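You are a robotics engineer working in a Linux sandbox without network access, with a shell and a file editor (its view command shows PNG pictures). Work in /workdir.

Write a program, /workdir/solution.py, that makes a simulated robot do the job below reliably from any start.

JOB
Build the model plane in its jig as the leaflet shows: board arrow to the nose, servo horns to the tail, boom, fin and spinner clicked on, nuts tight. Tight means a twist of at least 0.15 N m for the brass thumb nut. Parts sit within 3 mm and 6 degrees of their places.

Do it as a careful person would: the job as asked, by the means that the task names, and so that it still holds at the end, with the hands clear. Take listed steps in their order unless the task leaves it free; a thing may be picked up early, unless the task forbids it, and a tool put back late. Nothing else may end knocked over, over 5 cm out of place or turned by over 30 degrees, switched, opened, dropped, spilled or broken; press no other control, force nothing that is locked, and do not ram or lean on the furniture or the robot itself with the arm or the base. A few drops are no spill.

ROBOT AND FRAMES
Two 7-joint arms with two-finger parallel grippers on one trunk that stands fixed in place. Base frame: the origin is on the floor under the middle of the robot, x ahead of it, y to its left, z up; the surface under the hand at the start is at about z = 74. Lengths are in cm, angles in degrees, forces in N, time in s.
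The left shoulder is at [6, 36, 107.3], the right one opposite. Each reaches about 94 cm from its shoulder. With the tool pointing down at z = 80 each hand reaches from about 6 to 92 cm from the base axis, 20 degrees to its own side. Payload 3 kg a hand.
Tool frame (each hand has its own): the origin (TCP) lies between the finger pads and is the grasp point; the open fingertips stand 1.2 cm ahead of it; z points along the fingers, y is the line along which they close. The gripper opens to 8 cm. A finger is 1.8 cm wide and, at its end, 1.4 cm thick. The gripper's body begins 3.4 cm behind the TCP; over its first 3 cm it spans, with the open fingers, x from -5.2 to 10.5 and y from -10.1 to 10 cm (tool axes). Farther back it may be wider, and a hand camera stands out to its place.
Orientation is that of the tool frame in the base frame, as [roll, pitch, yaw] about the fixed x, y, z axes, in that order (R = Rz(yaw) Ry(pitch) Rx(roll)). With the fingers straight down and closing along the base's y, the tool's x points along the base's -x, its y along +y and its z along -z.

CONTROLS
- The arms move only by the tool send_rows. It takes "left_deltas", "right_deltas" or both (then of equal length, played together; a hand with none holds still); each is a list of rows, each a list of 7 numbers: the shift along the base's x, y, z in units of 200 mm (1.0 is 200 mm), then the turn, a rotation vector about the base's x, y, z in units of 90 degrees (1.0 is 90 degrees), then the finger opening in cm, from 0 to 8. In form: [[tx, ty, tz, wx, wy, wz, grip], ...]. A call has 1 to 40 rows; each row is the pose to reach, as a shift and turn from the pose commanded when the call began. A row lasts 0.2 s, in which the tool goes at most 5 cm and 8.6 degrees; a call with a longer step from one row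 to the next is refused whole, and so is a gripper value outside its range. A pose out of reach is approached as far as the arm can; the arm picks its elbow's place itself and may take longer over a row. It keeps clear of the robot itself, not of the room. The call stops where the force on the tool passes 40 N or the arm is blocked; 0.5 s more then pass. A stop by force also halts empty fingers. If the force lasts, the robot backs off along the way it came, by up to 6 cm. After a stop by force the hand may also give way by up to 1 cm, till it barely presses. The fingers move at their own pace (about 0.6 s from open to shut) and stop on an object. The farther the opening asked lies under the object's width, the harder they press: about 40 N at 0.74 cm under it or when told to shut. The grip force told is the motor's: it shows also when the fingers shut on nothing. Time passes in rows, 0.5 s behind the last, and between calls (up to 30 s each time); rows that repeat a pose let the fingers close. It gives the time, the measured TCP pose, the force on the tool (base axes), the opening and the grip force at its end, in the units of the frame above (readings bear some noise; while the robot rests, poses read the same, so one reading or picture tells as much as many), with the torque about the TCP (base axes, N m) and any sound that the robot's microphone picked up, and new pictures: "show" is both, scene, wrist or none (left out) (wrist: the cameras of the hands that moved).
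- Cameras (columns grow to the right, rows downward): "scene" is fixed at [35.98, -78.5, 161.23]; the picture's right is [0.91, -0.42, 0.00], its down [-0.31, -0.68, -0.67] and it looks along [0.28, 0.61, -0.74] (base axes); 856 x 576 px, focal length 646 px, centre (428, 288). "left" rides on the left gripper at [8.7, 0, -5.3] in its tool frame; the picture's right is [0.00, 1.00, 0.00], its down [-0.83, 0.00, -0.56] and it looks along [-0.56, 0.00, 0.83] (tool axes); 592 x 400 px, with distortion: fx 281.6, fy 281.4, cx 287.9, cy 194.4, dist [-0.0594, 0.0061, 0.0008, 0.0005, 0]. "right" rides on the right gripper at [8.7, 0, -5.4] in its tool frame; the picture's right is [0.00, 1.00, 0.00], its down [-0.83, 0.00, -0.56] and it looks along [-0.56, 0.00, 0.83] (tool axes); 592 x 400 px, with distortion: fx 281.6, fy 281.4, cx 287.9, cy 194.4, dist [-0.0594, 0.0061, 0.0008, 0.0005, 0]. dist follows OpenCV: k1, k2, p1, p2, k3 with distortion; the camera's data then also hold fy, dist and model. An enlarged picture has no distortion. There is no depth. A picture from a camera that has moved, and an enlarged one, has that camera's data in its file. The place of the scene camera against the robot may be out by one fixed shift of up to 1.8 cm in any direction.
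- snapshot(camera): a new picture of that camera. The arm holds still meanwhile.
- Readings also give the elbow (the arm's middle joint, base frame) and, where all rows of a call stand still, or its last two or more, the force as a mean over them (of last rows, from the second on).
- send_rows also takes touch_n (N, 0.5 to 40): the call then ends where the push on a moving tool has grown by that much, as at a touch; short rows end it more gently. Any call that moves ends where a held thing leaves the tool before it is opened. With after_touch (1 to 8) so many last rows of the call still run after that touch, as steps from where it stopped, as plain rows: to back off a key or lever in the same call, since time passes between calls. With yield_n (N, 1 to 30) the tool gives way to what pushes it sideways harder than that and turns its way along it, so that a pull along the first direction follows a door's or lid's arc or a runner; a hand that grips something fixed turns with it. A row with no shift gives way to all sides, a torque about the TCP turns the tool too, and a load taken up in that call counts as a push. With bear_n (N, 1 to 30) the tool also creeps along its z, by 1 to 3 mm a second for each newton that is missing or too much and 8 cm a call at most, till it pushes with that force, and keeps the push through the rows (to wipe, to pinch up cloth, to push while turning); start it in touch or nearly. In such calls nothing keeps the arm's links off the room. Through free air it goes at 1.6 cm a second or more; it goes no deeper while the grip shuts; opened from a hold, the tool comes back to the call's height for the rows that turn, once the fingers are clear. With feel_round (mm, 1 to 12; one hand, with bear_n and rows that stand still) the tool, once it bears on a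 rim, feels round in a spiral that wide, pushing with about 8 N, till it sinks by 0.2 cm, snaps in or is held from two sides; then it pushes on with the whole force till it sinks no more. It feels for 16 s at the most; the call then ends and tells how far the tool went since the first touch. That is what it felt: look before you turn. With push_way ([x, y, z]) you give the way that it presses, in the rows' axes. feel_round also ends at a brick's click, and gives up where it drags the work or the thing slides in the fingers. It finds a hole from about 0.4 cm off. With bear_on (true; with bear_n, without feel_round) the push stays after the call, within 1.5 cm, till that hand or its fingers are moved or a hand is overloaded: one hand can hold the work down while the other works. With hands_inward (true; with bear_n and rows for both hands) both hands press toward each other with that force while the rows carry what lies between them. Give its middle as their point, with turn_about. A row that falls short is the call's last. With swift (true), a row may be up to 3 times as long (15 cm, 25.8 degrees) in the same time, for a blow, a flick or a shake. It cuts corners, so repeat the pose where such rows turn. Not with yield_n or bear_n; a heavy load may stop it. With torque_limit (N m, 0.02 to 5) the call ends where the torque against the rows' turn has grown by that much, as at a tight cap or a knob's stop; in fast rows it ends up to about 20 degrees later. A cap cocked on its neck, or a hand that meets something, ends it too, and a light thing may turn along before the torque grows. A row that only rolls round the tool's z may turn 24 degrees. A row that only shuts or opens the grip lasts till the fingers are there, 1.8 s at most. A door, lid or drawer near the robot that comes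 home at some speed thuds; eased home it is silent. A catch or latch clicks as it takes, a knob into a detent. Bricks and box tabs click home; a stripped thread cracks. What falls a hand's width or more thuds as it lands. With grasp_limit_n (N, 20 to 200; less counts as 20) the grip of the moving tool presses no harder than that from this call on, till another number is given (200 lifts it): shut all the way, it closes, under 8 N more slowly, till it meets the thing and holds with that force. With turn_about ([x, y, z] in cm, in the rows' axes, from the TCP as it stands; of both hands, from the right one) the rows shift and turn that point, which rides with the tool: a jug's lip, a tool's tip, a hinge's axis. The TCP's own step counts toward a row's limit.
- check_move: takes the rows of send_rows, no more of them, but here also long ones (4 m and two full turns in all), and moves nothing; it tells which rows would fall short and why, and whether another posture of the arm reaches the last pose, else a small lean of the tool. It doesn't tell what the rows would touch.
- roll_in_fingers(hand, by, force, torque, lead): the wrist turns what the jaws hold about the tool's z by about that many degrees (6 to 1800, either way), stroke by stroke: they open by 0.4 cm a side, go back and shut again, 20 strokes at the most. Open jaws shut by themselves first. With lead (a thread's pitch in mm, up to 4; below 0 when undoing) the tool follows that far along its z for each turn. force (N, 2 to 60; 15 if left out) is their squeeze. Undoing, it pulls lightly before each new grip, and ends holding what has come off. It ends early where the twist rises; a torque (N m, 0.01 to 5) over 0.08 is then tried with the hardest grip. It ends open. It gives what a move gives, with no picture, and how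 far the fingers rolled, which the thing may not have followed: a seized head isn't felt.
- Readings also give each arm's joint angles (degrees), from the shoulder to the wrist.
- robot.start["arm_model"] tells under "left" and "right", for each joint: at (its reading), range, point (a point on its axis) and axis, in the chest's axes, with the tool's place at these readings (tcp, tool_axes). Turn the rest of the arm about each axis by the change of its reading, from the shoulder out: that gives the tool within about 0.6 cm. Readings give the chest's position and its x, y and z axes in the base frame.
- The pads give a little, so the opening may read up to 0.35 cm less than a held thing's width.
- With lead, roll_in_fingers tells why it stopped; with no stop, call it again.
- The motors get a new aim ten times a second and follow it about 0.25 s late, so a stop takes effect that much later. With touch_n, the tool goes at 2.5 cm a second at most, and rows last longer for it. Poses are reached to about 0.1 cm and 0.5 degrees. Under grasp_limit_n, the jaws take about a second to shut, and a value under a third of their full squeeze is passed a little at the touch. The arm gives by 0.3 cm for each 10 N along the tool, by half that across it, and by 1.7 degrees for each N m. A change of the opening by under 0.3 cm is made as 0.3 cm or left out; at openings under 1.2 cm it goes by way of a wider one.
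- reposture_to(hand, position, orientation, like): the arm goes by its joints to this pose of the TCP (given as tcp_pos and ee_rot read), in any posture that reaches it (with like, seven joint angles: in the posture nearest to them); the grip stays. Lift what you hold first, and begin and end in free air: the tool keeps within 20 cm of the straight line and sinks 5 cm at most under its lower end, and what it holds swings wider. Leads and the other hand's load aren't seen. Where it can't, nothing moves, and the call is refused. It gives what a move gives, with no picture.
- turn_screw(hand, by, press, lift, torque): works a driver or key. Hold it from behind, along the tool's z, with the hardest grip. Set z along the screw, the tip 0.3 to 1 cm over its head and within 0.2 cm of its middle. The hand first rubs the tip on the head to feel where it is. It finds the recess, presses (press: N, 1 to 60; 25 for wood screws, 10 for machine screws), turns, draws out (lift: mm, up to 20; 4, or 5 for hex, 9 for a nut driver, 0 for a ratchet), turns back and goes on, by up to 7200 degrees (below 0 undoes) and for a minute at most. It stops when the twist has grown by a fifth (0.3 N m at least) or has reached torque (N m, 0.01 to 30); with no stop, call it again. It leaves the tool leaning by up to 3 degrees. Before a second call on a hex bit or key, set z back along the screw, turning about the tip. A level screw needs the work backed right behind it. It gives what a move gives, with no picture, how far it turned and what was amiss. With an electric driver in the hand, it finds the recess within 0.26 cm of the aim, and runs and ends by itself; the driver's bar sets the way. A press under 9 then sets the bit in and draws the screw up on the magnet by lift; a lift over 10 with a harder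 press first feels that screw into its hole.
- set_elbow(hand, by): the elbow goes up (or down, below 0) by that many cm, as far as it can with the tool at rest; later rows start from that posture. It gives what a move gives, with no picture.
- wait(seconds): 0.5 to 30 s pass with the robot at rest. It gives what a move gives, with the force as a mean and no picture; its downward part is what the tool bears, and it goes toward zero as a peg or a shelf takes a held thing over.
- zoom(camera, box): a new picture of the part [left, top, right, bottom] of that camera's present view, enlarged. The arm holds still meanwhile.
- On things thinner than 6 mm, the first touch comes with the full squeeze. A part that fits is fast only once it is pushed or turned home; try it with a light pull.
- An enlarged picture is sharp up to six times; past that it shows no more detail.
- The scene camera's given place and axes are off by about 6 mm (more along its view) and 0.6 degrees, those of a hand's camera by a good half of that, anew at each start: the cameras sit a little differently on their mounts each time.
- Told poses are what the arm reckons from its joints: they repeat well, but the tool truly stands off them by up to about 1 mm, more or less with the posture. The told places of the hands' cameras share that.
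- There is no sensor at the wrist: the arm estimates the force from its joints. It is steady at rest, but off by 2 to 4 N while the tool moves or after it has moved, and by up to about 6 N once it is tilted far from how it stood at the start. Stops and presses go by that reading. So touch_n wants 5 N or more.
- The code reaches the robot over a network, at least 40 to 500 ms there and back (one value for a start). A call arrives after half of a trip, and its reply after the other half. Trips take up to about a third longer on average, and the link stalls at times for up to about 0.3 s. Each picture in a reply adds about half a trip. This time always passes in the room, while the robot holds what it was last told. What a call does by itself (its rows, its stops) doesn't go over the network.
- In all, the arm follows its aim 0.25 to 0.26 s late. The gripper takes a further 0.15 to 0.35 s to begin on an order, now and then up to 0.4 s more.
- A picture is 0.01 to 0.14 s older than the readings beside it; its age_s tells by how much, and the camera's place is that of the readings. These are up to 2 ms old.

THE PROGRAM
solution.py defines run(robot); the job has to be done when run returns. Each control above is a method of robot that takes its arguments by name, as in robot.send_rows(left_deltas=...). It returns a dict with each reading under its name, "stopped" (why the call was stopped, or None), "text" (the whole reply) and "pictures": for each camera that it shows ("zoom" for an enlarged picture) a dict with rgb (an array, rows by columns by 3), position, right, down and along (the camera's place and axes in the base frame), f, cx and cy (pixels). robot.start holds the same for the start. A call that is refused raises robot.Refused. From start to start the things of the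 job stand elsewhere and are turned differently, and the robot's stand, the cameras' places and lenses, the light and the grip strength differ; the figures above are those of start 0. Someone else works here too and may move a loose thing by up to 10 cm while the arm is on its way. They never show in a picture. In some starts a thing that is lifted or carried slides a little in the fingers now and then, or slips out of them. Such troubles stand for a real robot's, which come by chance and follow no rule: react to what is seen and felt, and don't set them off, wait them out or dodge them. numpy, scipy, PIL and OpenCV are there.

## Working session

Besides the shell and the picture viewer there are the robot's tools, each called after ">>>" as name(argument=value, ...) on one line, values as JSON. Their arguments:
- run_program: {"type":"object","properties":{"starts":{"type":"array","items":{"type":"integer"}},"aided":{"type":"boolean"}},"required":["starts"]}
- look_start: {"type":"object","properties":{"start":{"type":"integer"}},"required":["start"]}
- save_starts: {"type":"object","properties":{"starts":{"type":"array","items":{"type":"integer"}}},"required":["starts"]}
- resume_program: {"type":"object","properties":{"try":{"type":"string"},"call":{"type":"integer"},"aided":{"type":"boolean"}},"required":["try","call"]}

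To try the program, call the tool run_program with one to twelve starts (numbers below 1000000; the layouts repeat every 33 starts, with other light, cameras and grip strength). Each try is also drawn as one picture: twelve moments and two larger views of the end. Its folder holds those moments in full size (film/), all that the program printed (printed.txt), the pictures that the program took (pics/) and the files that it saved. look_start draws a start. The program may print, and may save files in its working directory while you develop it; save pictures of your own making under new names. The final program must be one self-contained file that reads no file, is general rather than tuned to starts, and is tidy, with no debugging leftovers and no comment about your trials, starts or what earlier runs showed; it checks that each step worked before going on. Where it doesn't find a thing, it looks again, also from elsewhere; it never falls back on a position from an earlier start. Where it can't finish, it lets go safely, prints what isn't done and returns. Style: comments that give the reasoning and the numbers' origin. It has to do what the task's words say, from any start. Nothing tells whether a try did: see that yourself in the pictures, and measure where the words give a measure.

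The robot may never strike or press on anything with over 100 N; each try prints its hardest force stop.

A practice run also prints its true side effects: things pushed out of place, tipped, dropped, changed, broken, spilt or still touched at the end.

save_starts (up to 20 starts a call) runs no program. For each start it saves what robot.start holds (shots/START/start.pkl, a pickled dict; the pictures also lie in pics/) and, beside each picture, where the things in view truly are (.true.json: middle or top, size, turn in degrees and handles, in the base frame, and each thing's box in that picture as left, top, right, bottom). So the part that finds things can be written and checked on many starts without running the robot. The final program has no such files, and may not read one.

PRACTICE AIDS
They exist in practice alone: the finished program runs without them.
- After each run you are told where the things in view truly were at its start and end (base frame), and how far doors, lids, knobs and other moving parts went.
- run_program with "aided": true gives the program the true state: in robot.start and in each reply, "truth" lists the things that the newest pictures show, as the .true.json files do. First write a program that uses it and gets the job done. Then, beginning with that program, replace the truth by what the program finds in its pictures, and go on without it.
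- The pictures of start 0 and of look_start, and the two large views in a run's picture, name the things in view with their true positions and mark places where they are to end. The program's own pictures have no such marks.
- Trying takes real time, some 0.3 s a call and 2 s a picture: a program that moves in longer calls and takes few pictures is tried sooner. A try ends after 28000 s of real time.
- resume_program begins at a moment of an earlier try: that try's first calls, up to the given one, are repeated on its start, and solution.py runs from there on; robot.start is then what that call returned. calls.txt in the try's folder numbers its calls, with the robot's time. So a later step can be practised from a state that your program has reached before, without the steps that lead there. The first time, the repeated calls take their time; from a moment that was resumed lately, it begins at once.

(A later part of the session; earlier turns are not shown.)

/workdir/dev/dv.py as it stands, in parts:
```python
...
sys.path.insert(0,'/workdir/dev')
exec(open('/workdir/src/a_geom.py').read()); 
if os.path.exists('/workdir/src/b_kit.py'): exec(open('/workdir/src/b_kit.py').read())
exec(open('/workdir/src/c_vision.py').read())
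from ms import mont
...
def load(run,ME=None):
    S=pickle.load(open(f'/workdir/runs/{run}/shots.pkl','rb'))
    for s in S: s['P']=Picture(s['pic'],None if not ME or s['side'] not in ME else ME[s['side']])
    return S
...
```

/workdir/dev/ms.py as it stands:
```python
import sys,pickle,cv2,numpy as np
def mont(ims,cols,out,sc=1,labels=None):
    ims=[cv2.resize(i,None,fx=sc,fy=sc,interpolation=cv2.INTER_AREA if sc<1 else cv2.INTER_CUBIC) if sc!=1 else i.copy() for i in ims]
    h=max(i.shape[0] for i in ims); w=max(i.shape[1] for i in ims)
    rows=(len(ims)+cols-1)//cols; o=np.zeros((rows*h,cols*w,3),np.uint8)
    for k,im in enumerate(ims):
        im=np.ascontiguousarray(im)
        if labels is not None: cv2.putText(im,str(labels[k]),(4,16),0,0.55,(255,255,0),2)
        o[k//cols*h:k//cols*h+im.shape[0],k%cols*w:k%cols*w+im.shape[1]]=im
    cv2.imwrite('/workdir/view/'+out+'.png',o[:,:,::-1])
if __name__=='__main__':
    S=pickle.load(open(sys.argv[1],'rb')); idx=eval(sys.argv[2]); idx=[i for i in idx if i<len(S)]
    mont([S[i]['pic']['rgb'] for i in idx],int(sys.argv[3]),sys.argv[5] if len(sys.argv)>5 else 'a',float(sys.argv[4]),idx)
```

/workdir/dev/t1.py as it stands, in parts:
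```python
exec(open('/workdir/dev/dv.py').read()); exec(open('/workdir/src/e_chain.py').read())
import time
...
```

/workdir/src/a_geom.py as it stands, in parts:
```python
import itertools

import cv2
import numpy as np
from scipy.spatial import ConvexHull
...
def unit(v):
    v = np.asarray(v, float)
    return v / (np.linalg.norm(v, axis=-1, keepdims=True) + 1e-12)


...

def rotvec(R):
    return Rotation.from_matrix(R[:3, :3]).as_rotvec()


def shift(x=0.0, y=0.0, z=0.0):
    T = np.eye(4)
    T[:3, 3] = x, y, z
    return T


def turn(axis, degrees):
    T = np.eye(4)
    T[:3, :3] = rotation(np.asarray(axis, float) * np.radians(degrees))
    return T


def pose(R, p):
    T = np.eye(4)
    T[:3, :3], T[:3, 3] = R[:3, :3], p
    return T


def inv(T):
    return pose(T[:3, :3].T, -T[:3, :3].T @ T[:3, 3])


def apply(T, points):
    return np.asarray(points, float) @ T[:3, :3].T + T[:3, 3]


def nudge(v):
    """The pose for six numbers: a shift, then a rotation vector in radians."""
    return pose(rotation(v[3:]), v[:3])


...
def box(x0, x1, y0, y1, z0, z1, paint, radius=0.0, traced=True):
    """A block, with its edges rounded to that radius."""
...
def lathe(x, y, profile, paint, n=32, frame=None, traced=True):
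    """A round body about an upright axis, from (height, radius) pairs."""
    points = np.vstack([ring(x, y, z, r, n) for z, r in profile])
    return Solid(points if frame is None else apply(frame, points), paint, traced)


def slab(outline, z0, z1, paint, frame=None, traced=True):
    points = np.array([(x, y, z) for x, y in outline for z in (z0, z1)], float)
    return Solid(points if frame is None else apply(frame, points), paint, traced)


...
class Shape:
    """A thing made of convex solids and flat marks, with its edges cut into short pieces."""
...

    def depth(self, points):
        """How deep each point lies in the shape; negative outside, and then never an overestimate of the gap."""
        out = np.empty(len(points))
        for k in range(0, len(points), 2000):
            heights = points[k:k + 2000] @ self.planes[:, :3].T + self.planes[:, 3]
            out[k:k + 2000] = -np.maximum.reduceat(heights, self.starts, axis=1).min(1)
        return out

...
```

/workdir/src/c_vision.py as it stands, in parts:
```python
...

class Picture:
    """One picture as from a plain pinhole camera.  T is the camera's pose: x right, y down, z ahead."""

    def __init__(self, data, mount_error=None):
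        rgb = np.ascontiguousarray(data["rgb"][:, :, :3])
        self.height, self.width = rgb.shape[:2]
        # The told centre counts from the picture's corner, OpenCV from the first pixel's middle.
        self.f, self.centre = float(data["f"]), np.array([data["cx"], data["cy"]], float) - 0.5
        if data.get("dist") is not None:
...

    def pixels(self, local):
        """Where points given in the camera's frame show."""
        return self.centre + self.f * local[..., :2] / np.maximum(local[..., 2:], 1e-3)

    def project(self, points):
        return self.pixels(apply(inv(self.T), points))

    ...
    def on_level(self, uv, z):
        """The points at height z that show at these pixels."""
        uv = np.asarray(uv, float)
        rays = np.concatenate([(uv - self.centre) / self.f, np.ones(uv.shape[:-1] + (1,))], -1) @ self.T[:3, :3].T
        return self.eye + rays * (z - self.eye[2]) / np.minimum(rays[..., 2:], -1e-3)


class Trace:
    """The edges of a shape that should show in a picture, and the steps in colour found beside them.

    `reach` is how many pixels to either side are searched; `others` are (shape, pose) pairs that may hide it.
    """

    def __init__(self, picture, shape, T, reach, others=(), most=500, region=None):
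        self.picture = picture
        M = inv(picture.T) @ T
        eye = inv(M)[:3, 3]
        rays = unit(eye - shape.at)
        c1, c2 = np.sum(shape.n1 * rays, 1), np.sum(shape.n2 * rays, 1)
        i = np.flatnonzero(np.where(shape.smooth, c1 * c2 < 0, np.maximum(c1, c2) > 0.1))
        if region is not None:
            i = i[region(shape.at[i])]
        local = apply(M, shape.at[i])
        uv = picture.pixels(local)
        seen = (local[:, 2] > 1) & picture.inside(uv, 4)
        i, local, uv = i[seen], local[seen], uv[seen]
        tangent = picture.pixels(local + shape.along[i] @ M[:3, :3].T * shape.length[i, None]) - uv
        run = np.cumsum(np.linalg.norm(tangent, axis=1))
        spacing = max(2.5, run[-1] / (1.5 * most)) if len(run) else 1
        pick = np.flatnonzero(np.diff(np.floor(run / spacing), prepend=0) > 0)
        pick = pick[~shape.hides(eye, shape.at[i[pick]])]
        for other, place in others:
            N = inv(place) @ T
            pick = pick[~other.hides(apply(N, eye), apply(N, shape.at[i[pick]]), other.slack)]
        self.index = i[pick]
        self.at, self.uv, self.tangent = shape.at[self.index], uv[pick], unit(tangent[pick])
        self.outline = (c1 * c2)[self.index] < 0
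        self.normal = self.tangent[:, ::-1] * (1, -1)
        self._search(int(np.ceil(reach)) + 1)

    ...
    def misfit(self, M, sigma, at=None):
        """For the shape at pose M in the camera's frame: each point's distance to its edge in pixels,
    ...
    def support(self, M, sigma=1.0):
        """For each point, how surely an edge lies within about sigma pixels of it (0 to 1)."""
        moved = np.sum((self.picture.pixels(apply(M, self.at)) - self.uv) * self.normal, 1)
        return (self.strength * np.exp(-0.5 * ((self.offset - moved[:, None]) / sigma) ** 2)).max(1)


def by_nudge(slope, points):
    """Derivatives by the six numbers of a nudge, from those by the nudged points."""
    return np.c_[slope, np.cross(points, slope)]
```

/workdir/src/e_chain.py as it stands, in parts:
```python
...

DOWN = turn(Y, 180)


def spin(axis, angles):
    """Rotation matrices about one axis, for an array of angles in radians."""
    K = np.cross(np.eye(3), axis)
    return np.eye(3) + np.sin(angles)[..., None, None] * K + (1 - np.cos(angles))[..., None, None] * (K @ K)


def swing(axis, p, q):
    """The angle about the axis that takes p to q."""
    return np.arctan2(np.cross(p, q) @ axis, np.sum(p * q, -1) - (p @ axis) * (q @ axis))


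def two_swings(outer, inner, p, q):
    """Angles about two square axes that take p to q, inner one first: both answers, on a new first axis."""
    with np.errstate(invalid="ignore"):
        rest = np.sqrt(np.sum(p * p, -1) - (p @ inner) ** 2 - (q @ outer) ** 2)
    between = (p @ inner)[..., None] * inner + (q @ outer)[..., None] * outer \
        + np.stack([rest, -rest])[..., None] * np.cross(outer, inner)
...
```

View /workdir/runs/014_start44/film.png

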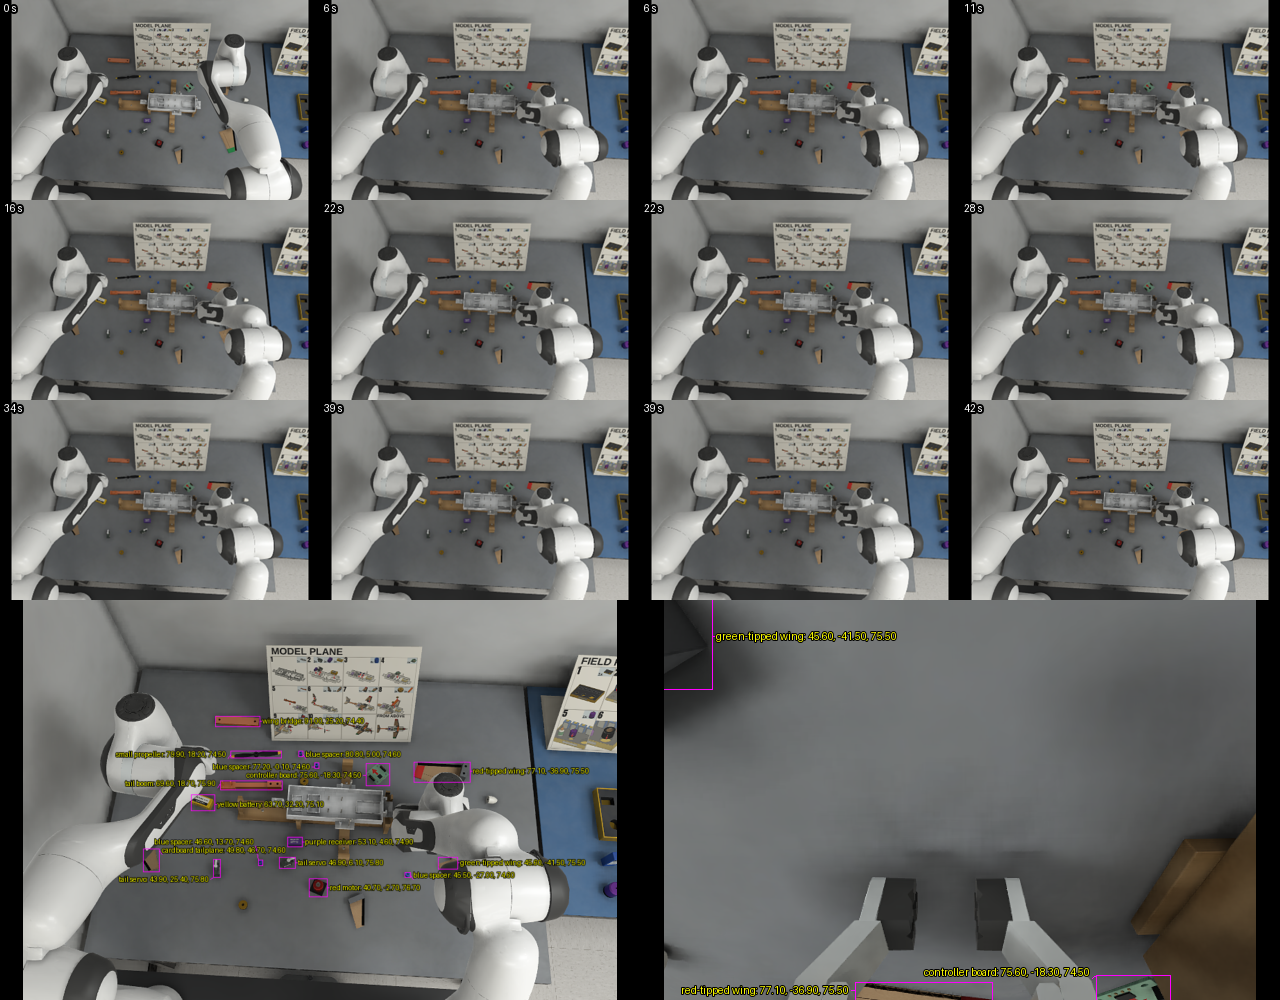

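```bash
cd /workdir; cat runs/014_start44/printed.txt | cut -c1-260 | head -40; python - <<'E'
import json,pickle,numpy as np
for n in (0,11):
    T={}
    for c in ('scene','left','right'):
        for t in json.load(open(f'shots/{n}/pics/000_{c}.true.json'))['things']:
            T[(t['name'],tuple(t['centre']))]=t
    print(n,[(k[0][:12],k[1][:2],t['yaw']) for k,t in T.items()])
E
```

```text
RP dt 1.7  p [ 60.   -31.95  88.02] err [0.   0.05 0.02] [-0.  -0.1 -0.1] F [-0.4, -1.0, -0.5]
hold{} dt 1.5  p [ 60.01 -31.99  88.03] err [0.01 0.01 0.03] [ 0.   0.  -0.1] F [-1.2, 0.3, -0.6]
hold{} dt 0.9  p [ 60.01 -31.99  88.03] err [0.01 0.01 0.03] [ 0.   0.  -0.1] F [-1.3, 0.2, -0.4]
rows{} dt 1.9 stopped in row 5 (right hand): the force on the tool passed its limit at 40 N (the reading p [ 60.05 -32.25  77.55] err [ 0.05 -0.25  0.55] [ 3.1  -0.09  0.2 ] F [-0.4, -0.4, 0.4]
hold{} dt 1.0  p [ 60.18 -32.37  77.68] err [ 0.18 -0.37  0.68] [ 1.9  -1.1  -0.08] F [-4.7, -10.7, 13.5]
hold{} dt 0.8  p [ 60.18 -32.36  77.66] err [ 0.18 -0.36  0.66] [ 2.   -1.2  -0.18] F [-3.1, -10.2, 13.1]
hold{} dt 0.9  p [ 60.18 -32.36  77.66] err [ 0.18 -0.36  0.66] [ 2.   -1.2  -0.18] F [-2.7, -10.4, 12.9]
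step{} dt 0.9  p [ 60.21 -32.35  77.65] err [ 0.17 -0.35  0.65] [ 2.   -1.2  -0.08] F [-5.3, -10.5, 14.5]
step{} dt 0.9  p [ 60.22 -32.35  77.65] err [ 0.14 -0.35  0.65] [ 2.   -1.2  -0.08] F [-4.9, -10.5, 14.2]
step{} dt 0.9  p [ 60.23 -32.36  77.66] err [ 0.11 -0.36  0.66] [ 2.   -1.2   0.02] F [-5.0, -10.5, 12.4]
rows{} dt 1.3  p [ 60.46 -32.23  77.06] err [ 0.46 -0.23  1.66] [ 4.61 -2.37  0.7 ] F [-6.3, -9.8, 31.6]
creep{} dt 0.9  p [ 60.46 -32.21  77.03] err [ 0.46 -0.21  1.73] [ 4.71 -2.37  0.7 ] F [-5.4, -8.2, 32.2]
creep{} dt 0.9  p [ 60.48 -32.23  76.99] err [ 0.48 -0.23  1.79] [ 4.91 -2.47  0.81] F [-7.1, -7.8, 32.7]
creep{} dt 0.8  p [ 60.5  -32.23  76.96] err [ 0.5  -0.23  1.86] [ 5.01 -2.47  0.81] F [-7.6, -7.7, 33.2]
creep{} dt 1.2 stopped in row 1 (right hand): the force on the tool passed its limit at 45 N (the reading p [ 60.66 -31.94  76.87] err [0.66 0.06 1.87] [ 6.52 -2.85  1.06] F [0.6, 1.2, 2.1]
creep{} dt 1.4 stopped in row 1 (right hand): the force on the tool passed its limit at 40 N (the reading p [ 60.59 -32.44  77.08] err [ 0.59 -0.44  2.18] [ 4.61 -2.28  0.59] F [-1.0, -0.3, 2.5]
creep{} dt 1.1 stopped in row 1 (right hand): the force on the tool passed its limit at 40 N (the reading p [ 60.58 -32.52  76.74] err [ 0.58 -0.52  2.04] [ 3.9  -1.4   0.15] F [-1.0, -1.6, 4.1]
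rows{} dt 1.1  p [ 60.02 -32.31  75.98] err [ 0.02 -0.31 -0.02] [-0.7 -0.1 -0.2] F [0.2, -6.3, 3.3]
n30{'touch_n': 5} dt 1.4 stopped in row 4 (right hand): the force on the tool changed by as much as was asked; the  p [ 59.97 -32.27  75.86] err [-0.03 -0.27  1.36] [-0.3 -0.1 -0.5] F [-0.8, -4.2, 1.5]
rows{} dt 1.1  p [ 59.98 -32.29  75.88] err [-0.02 -0.29 -0.12] [-0.5  0.1 -0.4] F [0.1, -12.8, -3.0]
n15{'touch_n': 5} dt 1.8 stopped in row 5 (right hand): the force on the tool changed by as much as was asked; the  p [ 60.03 -32.19  75.75] err [ 0.03 -0.19  1.25] [ 0.5 -0.  -0.1] F [-0.3, -0.6, -1.0]
rows{} dt 1.1  p [ 60.   -32.27  75.95] err [ 0.   -0.27 -0.05] [-0.3  0.1 -0.2] F [-0.3, -4.8, -1.6]
n15{'touch_n': 8} dt 2.0 stopped in row 7 (right hand): the force on the tool changed by as much as was asked; the  p [ 60.08 -32.21  75.64] err [ 0.08 -0.21  1.14] [ 0.4 -0.  -0.1] F [-0.6, -4.1, 0.4]
rows{} dt 1.1  p [ 60.01 -32.28  75.81] err [ 0.01 -0.28 -0.19] [-0.4  0.2 -0.5] F [2.3, -10.5, -4.1]
n6{'touch_n': 8} dt 1.5 stopped in row 4 (right hand): the force on the tool changed by as much as was asked; the  p [ 60.06 -32.15  75.65] err [ 0.06 -0.15  1.15] [ 0.9  0.2 -0.2] F [-2.5, -1.2, 0.2]
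rows{} dt 1.1  p [ 60.   -32.3   75.91] err [ 0.   -0.3  -0.09] [-0.4  0.3 -0.2] F [0.6, -4.8, -1.9]
n3{'touch_n': 8} dt 1.2 stopped in row 3 (right hand): the force on the tool changed by as much as was asked; the  p [ 60.06 -32.18  75.69] err [ 0.06 -0.18  1.19] [ 0.4  0.2 -0.2] F [-0.1, -3.7, -0.2]
rows{} dt 1.1  p [ 60.01 -32.21  75.72] err [ 0.01 -0.21  0.12] [ 0.1 -0.1 -0.6] F [2.0, -8.0, 0.9]
rows{'bear_n': 8} dt 1.9  p [ 60.03 -32.18  75.26] err [ 0.03 -0.18 -0.34] [ 0.8 -0.3 -0.2] F [-1.3, -11.5, 9.6]
rows{} dt 1.1  p [ 60.02 -32.21  75.3 ] err [ 0.02 -0.21 -0.7 ] [ 0.6 -0.3 -0.3] F [2.1, -11.1, 1.1]
plain{} dt 1.7  p [ 60.04 -32.2   75.25] err [ 0.04 -0.2   0.25] [ 0.7 -0.4 -0.3] F [-5.0, -11.3, 22.6]
rows{} dt 1.1  p [ 60.02 -32.22  75.28] err [ 0.02 -0.22 -0.72] [ 0.6 -0.2 -0.3] F [2.3, -9.5, 1.8]
plainfast{} dt 0.8  p [ 60.04 -32.21  75.25] err [ 0.04 -0.21  0.25] [ 0.6 -0.4 -0.3] F [-6.8, -12.2, 22.0]
rows{} dt 1.4 stopped in row 3 (right hand): the force on the tool passed its limit at 40 N (the reading p [ 59.78 -32.15  77.01] err [-0.22 -0.15 -2.99] [ 0.1 -0.2  0.1] F [-0.8, -0.9, -0.9]
0 [('yellow batte', (73.1, 44.2), 67.0), ('purple recei', (49.3, 9.9), 133.0), ('tail servo', (44.5, 18.1), 86.0), ('tail servo', (56.6, 8.2), -89.0), ('blue spacer', (41.4, 38.0), 119.0), ('blue spacer', (55.4, 16.9), -92.0), ('blue spacer', (62.1, 27.9), -93.0), ('blue spacer', (76.4, 3.4), 18.0), ('controller b', (71.4, -16.9), 46.0), ('cardboard ta', (51.5, 30.3), -92.0), ('green-tipped', (60.5, -47.7), 29.0), ('red-tipped w', (79.5, -40.8), -157.0), ('wing bridge', (82.0, -24.0), 7.0), ('red motor', (47.4, -1.9), 107.0), ('small propel', (85.0, 30.2), -151.0), ('tail boom', (67.9, 11.5), -88.0)]
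11 [('yellow batte', (63.7, 32.2), 72.0), ('purple recei', (53.1, 4.6), 4.0), ('tail servo', (46.9, 6.1), 115.0), ('tail servo', (43.9, 25.4), -178.0), ('blue spacer', (46.6, 13.7), 103.0), ('blue spacer', (80.8, 5.0), 156.0), ('blue spacer', (77.2, -0.1), 4.0), ('blue spacer', (45.5, -27.0), -64.0), ('controller b', (75.6, -18.3), 45.0), ('cardboard ta', (49.8, 46.7), 111.0), ('green-tipped', (45.6, -41.5), -69.0), ('red-tipped w', (77.1, -36.9), -16.0), ('wing bridge', (91.0, 25.2), 0.0), ('red motor', (40.7, -2.7), 160.0), ('small propel', (79.9, 18.2), 98.0), ('tail boom', (69.6, 18.7), -87.0)]
```

```bash
cd /workdir; python - <<'E'
import pickle,numpy as np
np.set_printoptions(precision=2,suppress=True,linewidth=170)
for n in (0,3):
    st=pickle.load(open(f'shots/{n}/start.pkl','rb'))
    print(st.keys() if n==0 else '')
    m=st['arm_model']['left']; print(m['at'],m['range']); print(np.array(m['point']))
    p=st['pictures']['left']; print({k:v for k,v in p.items() if k!='rgb'})
E
cat runs/014_start44/calls.txt | head -5; ls -la --time-style=full-iso runs/008_start10 runs/008_start11 runs/009_start10 runs/009_start11 | grep -E "calls|solution|shots"
```

```text
dict_keys(['stopped', 'text', 't', 'left_tcp_pos', 'left_ee_rot', 'left_contact_force', 'left_ft_torque', 'left_finger_gap', 'left_grasp_force', 'left_joint angles', 'left_elbow', 'right_tcp_pos', 'right_ee_rot', 'right_contact_force', 'right_ft_torque', 'right_finger_gap', 'right_grasp_force', 'right_joint angles', 'right_elbow', 'chest position', 'chest axes', 'pictures', 'arm_model'])
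[3.93, -2.36, 2.53, 120.5, 0.07, 61.96, 6.35] [[-164.0, 164.0], [-99.0, 99.0], [-164.0, 164.0], [6.0, 174.0], [-164.0, 164.0], [-33.0, 179.0], [-209.0, 119.0]]
[[ 6.   36.    0.  ]
 [ 6.   36.    0.  ]
 [ 4.7  36.09 31.57]
 [12.89 35.16 31.91]
 [50.41 30.94 21.07]
 [50.41 30.94 21.07]
 [59.13 29.96 10.36]]
{'position': array([ 50.59,  29.98, 113.03]), 'right': array([0., 1., 0.]), 'down': array([ 0.83, -0.  ,  0.56]), 'along': array([ 0.56, -0.  , -0.83]), 'f': 281.6, 'cx': 287.9, 'cy': 194.4, 'fy': 281.4, 'dist': array([-0.06,  0.01,  0.  ,  0.  ,  0.  ]), 'model': 'radial', 'age_s': 0.02}

[6.41, -17.51, 6.35, 131.36, 2.06, 66.03, 11.61] [[-164.0, 164.0], [-99.0, 99.0], [-164.0, 164.0], [6.0, 174.0], [-164.0, 164.0], [-33.0, 179.0], [-209.0, 119.0]]
[[ 6.   36.    0.  ]
 [ 6.   36.    0.  ]
 [-3.45 37.06 30.14]
 [ 4.22 35.28 32.6 ]
 [41.81 27.25 24.56]
 [41.81 27.25 24.56]
 [50.44 25.48 13.87]]
{'position': array([ 41.88,  25.55, 116.51]), 'right': array([ 0.,  1., -0.]), 'down': array([ 0.83, -0.  ,  0.56]), 'along': array([ 0.56, -0.  , -0.83]), 'f': 281.6, 'cx': 287.9, 'cy': 194.4, 'fy': 281.4, 'dist': array([-0.06,  0.01,  0.  ,  0.  ,  0.  ]), 'model': 'radial', 'age_s': 0.049}
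1 1.7 s reposture_to
2 3.2 s send_rows
3 4.1 s send_rows
4 6.0 s send_rows
5 7.0 s send_rows
-rw-r--r--  1 agent agent   7696 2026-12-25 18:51:19.296116910 +0000 solution.py
-rw-r--r--  1 agent agent   7696 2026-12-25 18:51:18.496030707 +0000 solution.py
-rw-r--r--  1 agent agent     1572 1970-01-01 00:00:00.000000000 +0000 calls.txt
-rw-r--r--  1 agent agent 46723476 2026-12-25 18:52:57.196029855 +0000 shots.pkl
-rw-r--r--  1 agent agent     7686 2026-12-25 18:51:43.229252133 +0000 solution.py
-rw-r--r--  1 agent agent     3452 1970-01-01 00:00:00.000000000 +0000 calls.txt
-rw-r--r--  1 agent agent 63398994 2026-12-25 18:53:59.524032835 +0000 shots.pkl
-rw-r--r--  1 agent agent     7686 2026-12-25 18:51:41.981650274 +0000 solution.py
```

```bash
cd /workdir; python - <<'E'
import sys; sys.path.insert(0,'dev')
from ms import mont
import pickle
ims=[]
for n in (1,4,6,9,13,20):
    st=pickle.load(open(f'shots/{n}/start.pkl','rb'))
    ims+= [st['pictures']['left']['rgb'],st['pictures']['right']['rgb']]
mont(ims,4,'a',0.6)
E
```

```text
(no output)
```

View /workdir/view/a.png

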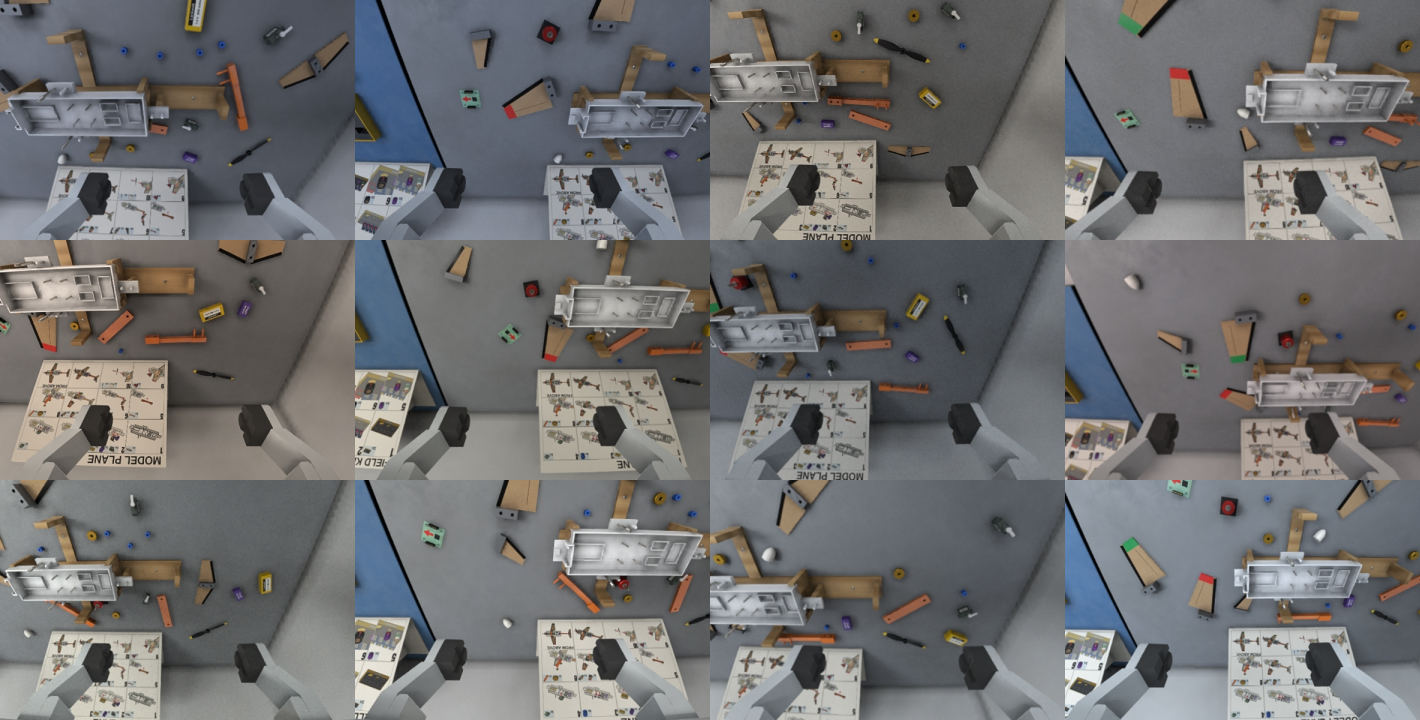

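```bash
cd /workdir; python - <<'E'
import re
s=open('src/a_geom.py').read()
s=s.replace('''import itertools

import cv2''','''import itertools
from functools import cached_property

import cv2''')
s=s.replace('''    def depth(self, points):''','''    def surface(self, spacing):
        """Points strewn evenly over the outside, with their normals and paints."""
        points, normals, paints = [], [], []
        for solid in self.solids:
            a, b, c = solid.hull.points[solid.hull.simplices].transpose(1, 0, 2)
            area = np.cumsum(np.linalg.norm(np.cross(b - a, c - a), axis=1)) / 2
            k = np.arange(np.ceil(area[-1] / spacing ** 2)) + 0.5
            i = np.searchsorted(area, k / len(k) * area[-1])
            # Steps by the powers of the plastic number fill a square without clumps.
            uv = k[:, None] * (0.754878, 0.569840) % 1
            uv = np.where(uv.sum(1, keepdims=True) > 1, 1 - uv, uv)
            points.append(a[i] + uv[:, :1] * (b - a)[i] + uv[:, 1:] * (c - a)[i])
            normals.append(solid.hull.equations[i, :3])
            paints += [solid.paint] * len(i)
        points, normals, paints = np.vstack(points), np.vstack(normals), np.array(paints, object)
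        for outline, normal, paint in self.marks:
            flat = np.delete(np.arange(3), np.abs(normal).argmax())
            for i in np.flatnonzero((np.abs((points - outline[0]) @ normal) < 0.01) & (normals @ normal > 0.9)):
                if cv2.pointPolygonTest(outline[:, flat].astype(np.float32), tuple(points[i, flat]), False) >= 0:
                    paints[i] = paint
        outside = self.depth(points + 0.02 * normals) < 0
        return points[outside], normals[outside], paints[outside]

    @cached_property
    def cloud(self):
        """Points on faces and edges, close enough that no corner of a finger slips far between them."""
        points = np.vstack([self.points, self.at, self.surface(max(0.3, self.radius / 40))[0]])
        return points[np.unique(np.floor(points / 0.3), axis=0, return_index=True)[1]]

    def depth(self, points):''')
open('src/a_geom.py','w').write(s)

s=open('src/c_vision.py').read()
head=s[:s.index('class Picture:')]
pic='''# Colours against the bare table's (which counts as grey of value 1): hue and its tolerance in degrees,
# then the spans of saturation and value.  Taken from the parts' pixels under different lights.
PAINTS = {"white": (0, 180, -1, 0.2, 1.33, 99), "black": (0, 180, -1, 2, 0, 0.42), "slate": (0, 180, -1, 0.22, 0.25, 0.78),
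          "grey": (0, 180, -1, 0.22, 0.3, 0.88), "yellow": (47, 9, 0.5, 2, 0.3, 99), "brass": (46, 10, 0.42, 2, 0.2, 99),
          "orange": (19, 8, 0.42, 2, 0.3, 99), "red": (0, 11, 0.42, 2, 0.25, 99), "card": (31, 8, 0.24, 0.54, 0.6, 99),
          "wood": (32, 10, 0.26, 0.7, 0.25, 99), "purple": (262, 20, 0.17, 2, 0.3, 99), "blue": (221, 17, 0.35, 2, 0.25, 99),
          "mint": (135, 28, 0.11, 0.4, 0.8, 99), "green": (138, 22, 0.36, 2, 0.3, 99)}


def ramp(value, edge, width):
    return np.clip((value - edge) / width + 0.5, 0, 1)


class Camera:
    """What is known about one camera: how it sits against its told place, and how it shows the table's grey."""

    def __init__(self):
        self.error, self.cast = np.eye(4), None


class Picture:
    """One picture as from a plain pinhole camera.  T is the camera's pose: x right, y down, z ahead."""

    def __init__(self, data, camera, hand=()):
        rgb = np.ascontiguousarray(data["rgb"][:, :, :3])
        self.height, self.width = rgb.shape[:2]
        # The told centre counts from the picture's corner, OpenCV from the first pixel's middle.
        self.f, self.centre = float(data["f"]), np.array([data["cx"], data["cy"]], float) - 0.5
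        if data.get("dist") is not None:
            K = np.array([[self.f, 0, self.centre[0]], [0, data.get("fy", self.f), self.centre[1]], [0, 0, 1]])
            plain = K.copy()
            plain[1, 1] = self.f
            maps = cv2.initUndistortRectifyMap(K, np.array(data["dist"], float), None, plain,
                                               (self.width, self.height), cv2.CV_32FC1)
            rgb = cv2.remap(rgb, *maps, cv2.INTER_CUBIC, borderMode=cv2.BORDER_REPLICATE)
        self.rgb, self.camera, self.hand = rgb, camera, list(hand)
        axes = np.array([data["right"], data["down"], data["along"]], float).T
        self.told = pose(Rotation.from_matrix(axes).as_matrix(), data["position"])

    @property
    def T(self):
        return self.told @ self.camera.error

    @property
    def eye(self):
        return self.T[:3, 3]

    @cached_property
    def smooth(self):
        return cv2.GaussianBlur(self.rgb.astype(np.float32), (0, 0), 0.8)

    def scale(self, point):
        """Pixels to the cm at that point."""
        return self.f / max(apply(inv(self.T), point)[2], 3)

'''
rest=s[s.index('    def pixels(self, local):'):s.index('class Trace:')].rstrip()+'''

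    def covered(self, things, grown=0):
        """A mask of the pixels that these (shape, pose) pairs cover, grown by so many pixels."""
        mask = np.zeros((self.height, self.width), np.uint8)
        for shape, T in things:
            M = inv(self.T) @ T
            for solid in shape.solids:
                local = apply(M, solid.points)
                front, back = local[local[:, 2] >= 1], local[local[:, 2] < 1]
                if len(front):
                    # What reaches behind the camera is cut off 1 cm ahead of it.
                    cuts = front[:, None] + (back - front[:, None]) * (front[:, None, 2:] - 1) / (front[:, None, 2:] - back[:, 2:])
                    uv = self.pixels(np.vstack([front, cuts.reshape(-1, 3)]))
                    cv2.fillConvexPoly(mask, cv2.convexHull((uv * 8).astype(np.int32)), 1, cv2.LINE_8, 3)
        return cv2.dilate(mask, np.ones((2 * grown + 1,) * 2, np.uint8)) > 0

    def paints(self, hidden):
        """For each paint, how well each pixel agrees with it (0 to 255).  Most of what isn't hidden is table."""
        rgb = cv2.GaussianBlur(self.rgb.astype(np.float32), (0, 0), 0.6) + 1
        bare = rgb[::3, ::3][~hidden[::3, ::3]] if (~hidden).mean() > 0.02 else rgb.reshape(-1, 3)
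        if self.camera.cast is None:
            self.camera.cast = np.median(bare / bare.mean(1, keepdims=True), axis=0)
        bare = bare / self.camera.cast
        grey = np.ptp(bare, axis=1) < 0.15 * bare.max(1)
        level = np.median((bare[grey] if grey.any() else bare).max(1))
        hue, saturation, value = cv2.split(cv2.cvtColor(rgb / self.camera.cast / level, cv2.COLOR_RGB2HSV))
        return {name: (255 * ramp(tolerance, np.abs((hue - h + 180) % 360 - 180), 5 if tolerance < 180 else 1e-3)
                       * ramp(saturation, s0, 0.08) * ramp(s1, saturation, 0.08)
                       * ramp(value, v0, 0.15 * v0 + 1e-3) * ramp(v1, value, 0.15)).astype(np.uint8)
                for name, (h, tolerance, s0, s1, v0, v1) in PAINTS.items()}


'''
tr=s[s.index('class Trace:'):]
tr=tr.replace("for other, place in others:","for other, place in [*others, *picture.hand]:")
open('src/c_vision.py','w').write(head+pic+rest+tr+'''

class Fit:
    """A shape's pose, moved so that its edges fall on those in the pictures.

    `spread` says how far off the pose T may be: three shifts and three angles, in `axes`, about `pivot`.
    `slack` is how far beside each edge to search (cm).  The mounts of `cameras` are corrected as well.
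    Afterwards `T` is the pose, `support` the share of the edges that were found, `count` their number.
    """

    def __init__(self, shape, T, pictures, spread, slack, axes=np.eye(4), pivot=None, others=(), region=None, cameras=()):
        self.T, self.support, self.count = T, 0.0, 0
        middle = apply(T, shape.middle) if pivot is None else pivot
        P = pose(axes, middle)
        spread = np.r_[spread[:3], np.radians(spread[3:])]
        # A hand camera sits some 4 mm and 0.4 degrees off its told place.
        prior = 1 / np.r_[spread, np.tile([0.5, 0.5, 0.5, 0.01, 0.01, 0.01], len(cameras))] ** 2
        v = np.zeros(len(prior))
        errors = [camera.error for camera in cameras]
        reach = slack
        while True:
            traces = [Trace(p, shape, self.T, min(reach * p.scale(middle) + 2, 70), others, region=region) for p in pictures]
            traces = [t for t in traces if len(t.at) >= 8]
            if not traces:
                return
            # The shapes are right to about 0.15 mm, and no edge is found to better than a pixel.
            floor = [max(1.0, 0.015 * t.picture.scale(middle)) for t in traces]
            sigmas = [max(low, reach * t.picture.scale(middle) / 3) for low, t in zip(floor, traces)]
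            if reach == slack and not cameras:
                v = self._guess(traces, sigmas, P, spread, slack)
                sigmas = [max(low, sigma / 2) for low, sigma in zip(floor, sigmas)]
            for _ in range(5):
                self.T = P @ nudge(v[:6]) @ inv(P) @ T
                H, b = np.diag(prior), -prior * v
                for t, sigma in zip(traces, sigmas):
                    gap, trust, J = self._slopes(t, sigma, P, v, cameras)
                    # Errors along an edge go together: a picture is worth some 40 separate measurements.
                    weight = trust * min(1, 40 / len(gap)) / (sigma / 2) ** 2
                    H += J.T @ (J * weight[:, None])
                    b += J.T @ (gap * weight)
                v += np.linalg.solve(H, b)
                for k, camera in enumerate(cameras):
                    camera.error = errors[k] @ nudge(v[6 * k + 6:6 * k + 12])
            self.T = P @ nudge(v[:6]) @ inv(P) @ T
            if reach < slack and sigmas == floor:
                break
            reach /= 2.5
        found = np.concatenate([t.support(inv(t.picture.T) @ self.T, 1.3 * sigma) for t, sigma in zip(traces, sigmas)])
        self.support, self.count, self.doubt = found.mean(), len(found), np.sqrt(np.diag(np.linalg.inv(H))[:6])

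    def _slopes(self, trace, sigma, P, v, cameras):
        to_camera = inv(trace.picture.T)
        gap, trust, slope = trace.misfit(to_camera @ self.T, sigma)
        J = np.zeros((len(gap), len(v)))
        J[:, :6] = by_nudge(slope @ (to_camera @ P)[:3, :3], apply(inv(P) @ self.T, trace.at) - v[:3])
        if trace.picture.camera in cameras:
            k = 6 * cameras.index(trace.picture.camera) + 6
            J[:, k:k + 6] = -by_nudge(slope, apply(to_camera @ self.T, trace.at))
        return gap, trust, J

    def _guess(self, traces, sigmas, P, spread, slack):
        """The best of many trial poses, lest an edge be drawn to its neighbour."""
        lever = np.linalg.norm(apply(inv(P) @ self.T, traces[0].at), axis=1).mean()
        size = np.minimum(spread, slack / 2 / np.array([1, 1, 1, lever, lever, lever]))
        draws = np.random.default_rng(0).normal(size=(600, 6)) * np.linspace(0, 1.2, 600)[:, None] ** 0.5
        score = -0.5 * np.sum((draws * size / spread) ** 2, 1)
        for t, sigma in zip(traces, sigmas):
            few = slice(None, None, len(t.at) // 150 + 1)
            moved = (draws * size) @ self._slopes(t, sigma, P, np.zeros(6), ())[2][few].T
            near = t.strength[few] * np.exp(-2 * ((t.offset[few] - moved[..., None]) / sigma) ** 2)
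            score += near.max(2).mean(1) * min(len(t.at), 100)
        return draws[score.argmax()] * size
''')
E
cat > src/d_find.py <<'E'


# ----------------------------------------------------------------------------------------------
# Finding things by their colours.
# ----------------------------------------------------------------------------------------------

class View:
    """A picture's colours, with the pixels struck out that known things cover."""

    def __init__(self, picture, known):
        self.picture = picture
        self.hidden = picture.covered([*known, *picture.hand], 2)
        self.paints = np.array(list(picture.paints(self.hidden).values()))

    def strike(self, shape, T):
        self.hidden |= self.picture.covered([(shape, T)], 2)

    def blobs(self, paint, z, least):
        """The middles of the patches of that paint, taken to lie at height z, that are `least` cm2 or larger."""
        mask = (self.paints[list(PAINTS).index(paint)] > 127) & ~self.hidden
        _, _, stats, centres = cv2.connectedComponentsWithStats(mask.astype(np.uint8))
        points = self.picture.on_level(centres[1:], z)
        depth = np.maximum(apply(inv(self.picture.T), points)[:, 2], 1)
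        return points[stats[1:, cv2.CC_STAT_AREA] * (depth / self.picture.f) ** 2 > least]


class Pattern:
    """Coloured spots on a shape in one way of lying, to be laid over views."""

    def __init__(self, shape, rest, key, spots=350):
        area = sum(solid.hull.area for solid in shape.solids)
        points, normals, paints = shape.surface(np.sqrt(area / spots))
        points, normals = apply(rest, points), normals @ rest[:3, :3].T
        keep = np.array([paint in PAINTS for paint in paints]) & (normals[:, 2] > -0.5)
        self.points, self.normals = points[keep], normals[keep]
        self.paint = np.array([list(PAINTS).index(paint) for paint in paints[keep]])
        # Faces that look up show their paint best, and a small patch of another paint tells more than its size.
        self.weight = 0.5 + 0.5 * np.clip(self.normals[:, 2], 0, 1)
        self.weight /= np.sqrt(np.bincount(self.paint, self.weight))[self.paint]
        self.weight /= self.weight.sum()
        keyed = (paints[keep] == key) * (np.clip(self.normals[:, 2], 0, 1) + 0.1)
        self.shape, self.rest, self.key, self.shows = shape, rest, key, keyed.any()
        if self.shows:
            self.anchor, self.area = keyed @ self.points / keyed.sum(), keyed.sum() * area / spots

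    def placed(self, x, y, z, yaw):
        return shift(x, y, z) @ turn(Z, np.degrees(yaw)) @ shift(*-self.anchor[:2]) @ self.rest

    def agreement(self, views, trials, z):
        """For rows of (x, y, yaw): the weight of the spots that show their paint, and of those that show at all."""
        R = spin(Z, trials[:, 2]).astype(np.float32)
        points = (self.points - (*self.anchor[:2], -z)).astype(np.float32) @ R.swapaxes(1, 2)
        points[..., :2] += trials[:, None, :2]
        normals = self.normals.astype(np.float32) @ R.swapaxes(1, 2)
        right, seen = np.zeros((2, len(trials)))
        for view in views:
            picture = view.picture
            rays = points - picture.eye.astype(np.float32)
            uv = picture.pixels(rays @ picture.T[:3, :3].astype(np.float32))
            inside = picture.inside(uv)
            u, v = np.where(inside, np.moveaxis(uv, -1, 0) + 0.5, 0).astype(int)
            facing = np.maximum(-np.einsum("nmk,nmk->nm", unit(rays[:, :1]).repeat(rays.shape[1], 1), normals), 0)
            weight = self.weight * facing * (inside & ~view.hidden[v, u])
            right += np.sum(weight * view.paints[self.paint, v, u], 1) / 255
            seen += weight.sum(1)
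        return right, seen

    def search(self, views, seed, z, yaws):
        """The best place near the seed: (merit, share of the spots that agree, pose)."""
        at = np.r_[seed[:2], z + self.anchor[2]]
        views = [v for v in views if v.picture.inside(v.picture.project(at), -40)]
        trials = np.c_[np.tile(seed[:2], (len(yaws), 1)), yaws]
        steps = np.array(list(itertools.product((0, -1, 1), repeat=3)), float)
        radius = np.linalg.norm(self.points - self.anchor, axis=1).max()
        step = min(0.25 * radius, 1.2)
        for keep in (4, 3, 2, 2, 1, 1, 1, 1):
            right, seen = self.agreement(views, trials, z)
            order = np.argsort(0.55 * seen - right)
            best = trials[order[:keep]]
            trials = (best[:, None] + steps * (step, step, step / radius * (len(yaws) > 1))).reshape(-1, 3)
            step *= 0.68
        i = order[0]
        return right[i] - 0.55 * seen[i], right[i] / (seen[i] + 0.03), self.placed(*best[0, :2], z, best[0, 2])


def candidates(patterns, views, z, allowed, yaws=np.radians(np.arange(0, 360, 12))):
    """Places on the level z where one of the patterns fits the views, best first."""
    found = []
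    for pattern in patterns:
        seeds = []
        for view in views:
            for point in view.blobs(pattern.key, z + pattern.anchor[2], 0.12 * pattern.area):
                if allowed(point) and all(np.linalg.norm(point - seed) > 1.0 for seed in seeds):
                    seeds.append(point)
        found += [pattern.search(views, seed, z, yaws) for seed in seeds]
    return sorted(found, key=lambda f: -f[0])
E
python - <<'E'
s=open('/workdir/src/e_chain.py').read()
a=s.index('def spin('); b=s.index('def swing(')
sp=s[a:b]; s=s[:a]+s[b:]
s=s.replace('''DOWN = turn(Y, 180)
''','''DOWN = turn(Y, 180)

# The gripper in its tool frame, from the given figures and from pictures of it.  A finger is drawn from its pad outward.
SIDEWAYS = turn(Z, 90) @ turn(X, 90)
FINGER = Shape([box(-0.9, 0.9, 0, 1.47, -0.6, 1.2, "black"),
                slab([(0.85, -0.5), (1.55, -0.5), (2.6, -2.1), (1.75, -2.1)], -1.0, 1.0, "white", SIDEWAYS),
                box(-1.05, 1.05, 1.2, 2.6, -3.4, -2.1, "white")], step=0.3, slack=0.08)
PALM = Shape([slab([(s * x, z) for s in SIDES for x, z in ((1.8, -3.4), (2.1, -4.2), (2.7, -9))], -10.3, 10.3, "white", turn(X, 90)),
              box(-5.2, -2, -1.7, 1.7, -8, -4.6, "black"),
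              slab([(7.2, -6.3), (9.5, -5), (10.75, -6.85), (8.55, -8.25)], -1.4, 1.4, "black", turn(X, 90)),
              slab([(2.5, -8.9), (8.3, -6.7), (8.5, -7.7), (2.5, -10)], -1.4, 1.4, "black", turn(X, 90)),
              lathe(0, 0, [(-11, 3.4), (-9, 3.4)], "white", 10), lathe(0, 0, [(-17, 4.6), (-11, 4.6)], "white", 10),
              box(-3.2, 3.2, 0, 9.3, -14.7, -11.3, "white")], step=1.0, slack=0.08)


def gripper(T, opening):
    """The gripper's three pieces as (shape, pose) pairs."""
    return [(PALM, T)] + [(FINGER, T @ turn(Z, angle) @ shift(0, opening / 2, 0)) for angle in (0, 180)]
''')
open('/workdir/src/e_chain.py','w').write(s)
g=open('/workdir/src/a_geom.py').read()
g=g.replace('def rotvec(R):',sp+'def rotvec(R):')
open('/workdir/src/a_geom.py','w').write(g)
E
cat > dev/lib.py <<'E'
import os; os.environ["OPENBLAS_NUM_THREADS"]="1"
import sys,pickle,json,glob,time
sys.path.insert(0,'/workdir/dev')
for _f in sorted(glob.glob('/workdir/src/*.py')): exec(compile(open(_f).read(),_f,'exec'))
from ms import mont
np.set_printoptions(precision=2,suppress=True,linewidth=190)
def show(T): return np.r_[T[:3,3],Rotation.from_matrix(T[:3,:3]).as_euler('xyz',degrees=True)]
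def tp(o,s): return pose(Rotation.from_euler('xyz',o[s+'_ee_rot'],degrees=True).as_matrix(),o[s+'_tcp_pos'])
def overlay(p,items,sc=1,others=(),sig=1.3):
    im=cv2.resize(p.rgb,None,fx=sc,fy=sc,interpolation=cv2.INTER_CUBIC)
    for sh,T in items:
        t=Trace(p,sh,T,3*sig,[(a,b) for a,b in list(items)+list(others) if a is not sh or b is not T],most=1500)
        if not len(t.at): continue
        su=t.support(inv(p.T)@T,sig)
        for uv,s in zip(t.uv,su):
            u,v=((uv+.5)*sc-.5).round().astype(int); im[v,u]=(0,255,0) if s>.4 else (255,0,0); im[v,min(u+1,im.shape[1]-1)]=im[v,u]
    return im
E
cat > dev/f1.py <<'E'
exec(open('/workdir/dev/lib.py').read())
STAND=Shape(FUSELAGE.solids+JIG.solids,step=0.2)
LEAFLET=Shape([slab([(0,0),(15.74,25.19),(18.5,0)],-21,21,'white',SIDEWAYS)],step=.5)
pat=Pattern(STAND,np.eye(4),'white',900); print(pat.anchor,pat.area,len(pat.points))
ims=[]
for n in range(23):
    st=pickle.load(open(f'/workdir/shots/{n}/start.pkl','rb')); t0=time.time()
    P=[Picture(st['pictures'][s],Camera(),gripper(tp(st,s),8)) for s in ('left','right')]
    V=[View(p,[]) for p in P]
    g=np.array(list(itertools.product(np.arange(45,80,2.),np.arange(-26,27,2.),np.radians(np.arange(-102,-77,6)))))
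    t1=time.time(); r,s=pat.agreement(V,g,74); i=np.argmax(r-.55*s)
    m,sh,T=pat.search(V,g[i],74,g[i,2:]+[0,1e-3])
    f=Fit(STAND,T,P,(1,1,.3,.3,.3,3),1.0)
    print(n,'%.2f %.2f'%(m,sh),show(T),show(f.T),'%.2f'%f.support,'t %.1f %.1f'%(t1-t0,time.time()-t1))
    ims.append(overlay(P[0],[(STAND,f.T)])[:260])
mont(ims[:12],3,'a',.8)
E
python dev/f1.py
```

```text
[ 0.71 -0.17  7.22] 373.27457978586955 605
0 0.00 0.00 [ 45.17  -9.29  74.     0.     0.   -90.  ] [ 45.51  -9.07  73.96  -0.1    0.13 -88.91] 0.39 t 0.1 0.4
1 -0.06 0.02 [ 41.54  27.23  74.     0.     0.   -80.07] [ 41.54  27.23  74.     0.     0.   -80.07] 0.00 t 0.1 0.5
2 -0.02 0.00 [ 41.61  25.69  74.     0.     0.   -85.35] [ 41.94  25.34  74.36  -0.09  -0.28 -84.91] 0.11 t 0.1 0.3
3 0.00 0.00 [ 45.02 -25.27  74.     0.     0.   -78.  ] [ 44.5  -24.62  74.13  -0.05  -0.01 -79.18] 0.09 t 0.1 0.3
4 -0.00 0.37 [ 41.67  -0.3   74.     0.     0.   -80.76] [ 41.95  -0.08  73.52  -0.49   0.01 -83.23] 0.29 t 0.1 0.4
5 0.00 0.00 [ 45.24  -1.31  74.     0.     0.   -96.  ] [ 46.13  -2.23  73.59  -0.09   0.55 -93.28] 0.28 t 0.1 0.3
6 0.00 0.00 [ 47.24  26.69  74.     0.     0.   -96.  ] [ 47.97  26.46  73.98   0.08   0.02 -94.24] 0.17 t 0.1 0.3
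7 0.00 0.00 [ 45.09 -23.28  74.     0.     0.   -84.  ] [ 44.54 -21.62  73.54  -0.08  -0.24 -92.31] 0.42 t 0.1 0.3
8 0.01 0.40 [ 42.94  -1.28  74.     0.     0.   -73.01] [ 43.2   -0.07  73.89  -0.06  -0.14 -77.54] 0.23 t 0.1 0.3
9 0.00 0.00 [ 45.17  26.71  74.     0.     0.   -90.  ] [ 45.18  26.9   73.94  -0.03   0.05 -90.6 ] 0.25 t 0.1 0.3
10 -0.13 0.39 [ 61.98   1.03  74.     0.     0.   -89.69] [ 62.25   1.04  73.84   0.25   0.09 -90.38] 0.65 t 0.1 0.4
11 0.00 0.00 [ 45.24  22.69  74.     0.     0.   -96.  ] [ 44.82  23.07  73.77  -0.11   0.11 -94.02] 0.09 t 0.1 0.4
12 0.00 0.00 [ 45.24 -25.31  74.     0.     0.   -96.  ] [ 45.17 -25.15  73.9    0.11  -0.21 -95.63] 0.13 t 0.1 0.3
13 0.00 0.00 [ 45.09 -21.28  74.     0.     0.   -84.  ] [ 45.14 -20.93  73.83  -0.17  -0.34 -88.  ] 0.27 t 0.1 0.3
14 0.00 0.00 [ 45.24 -25.31  74.     0.     0.   -96.  ] [ 44.27 -26.57  74.04   0.07  -0.3  -89.48] 0.25 t 0.1 0.3
15 0.00 0.00 [  45.31   18.66   74.      0.      0.   -102.  ] [  45.51   18.27   74.19   -0.46   -0.27 -102.44] 0.18 t 0.1 0.3
16 0.00 0.00 [ 45.17  24.71  74.     0.     0.   -90.  ] [ 45.17  24.71  74.     0.     0.   -90.  ] 0.00 t 0.1 0.3
17 0.00 0.00 [ 45.17  26.71  74.     0.     0.   -90.  ] [ 45.12  26.07  73.85  -0.04   0.01 -92.8 ] 0.27 t 0.1 0.4
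18 -0.06 0.14 [ 41.78 -23.82  74.     0.     0.   -75.46] [ 41.46 -24.2   74.04  -0.13   0.06 -78.16] 0.07 t 0.1 0.3
19 0.00 0.00 [  47.31   16.66   74.      0.      0.   -102.  ] [ 45.93  16.24  74.83  -0.05  -0.04 -99.14] 0.21 t 0.1 0.3
20 -0.06 0.46 [ 61.42  -3.73  74.     0.     0.   -88.99] [ 61.24  -3.64  74.3    0.08  -0.09 -89.71] 0.69 t 0.1 0.3
21 0.00 0.00 [ 45.24  20.69  74.     0.     0.   -96.  ] [ 44.61  19.93  74.19   0.05  -0.26 -95.73] 0.18 t 0.1 0.3
22 0.00 0.00 [ 45.02 -25.27  74.     0.     0.   -78.  ] [ 44.88 -25.24  73.98  -0.     0.03 -79.07] 0.01 t 0.1 0.3
```

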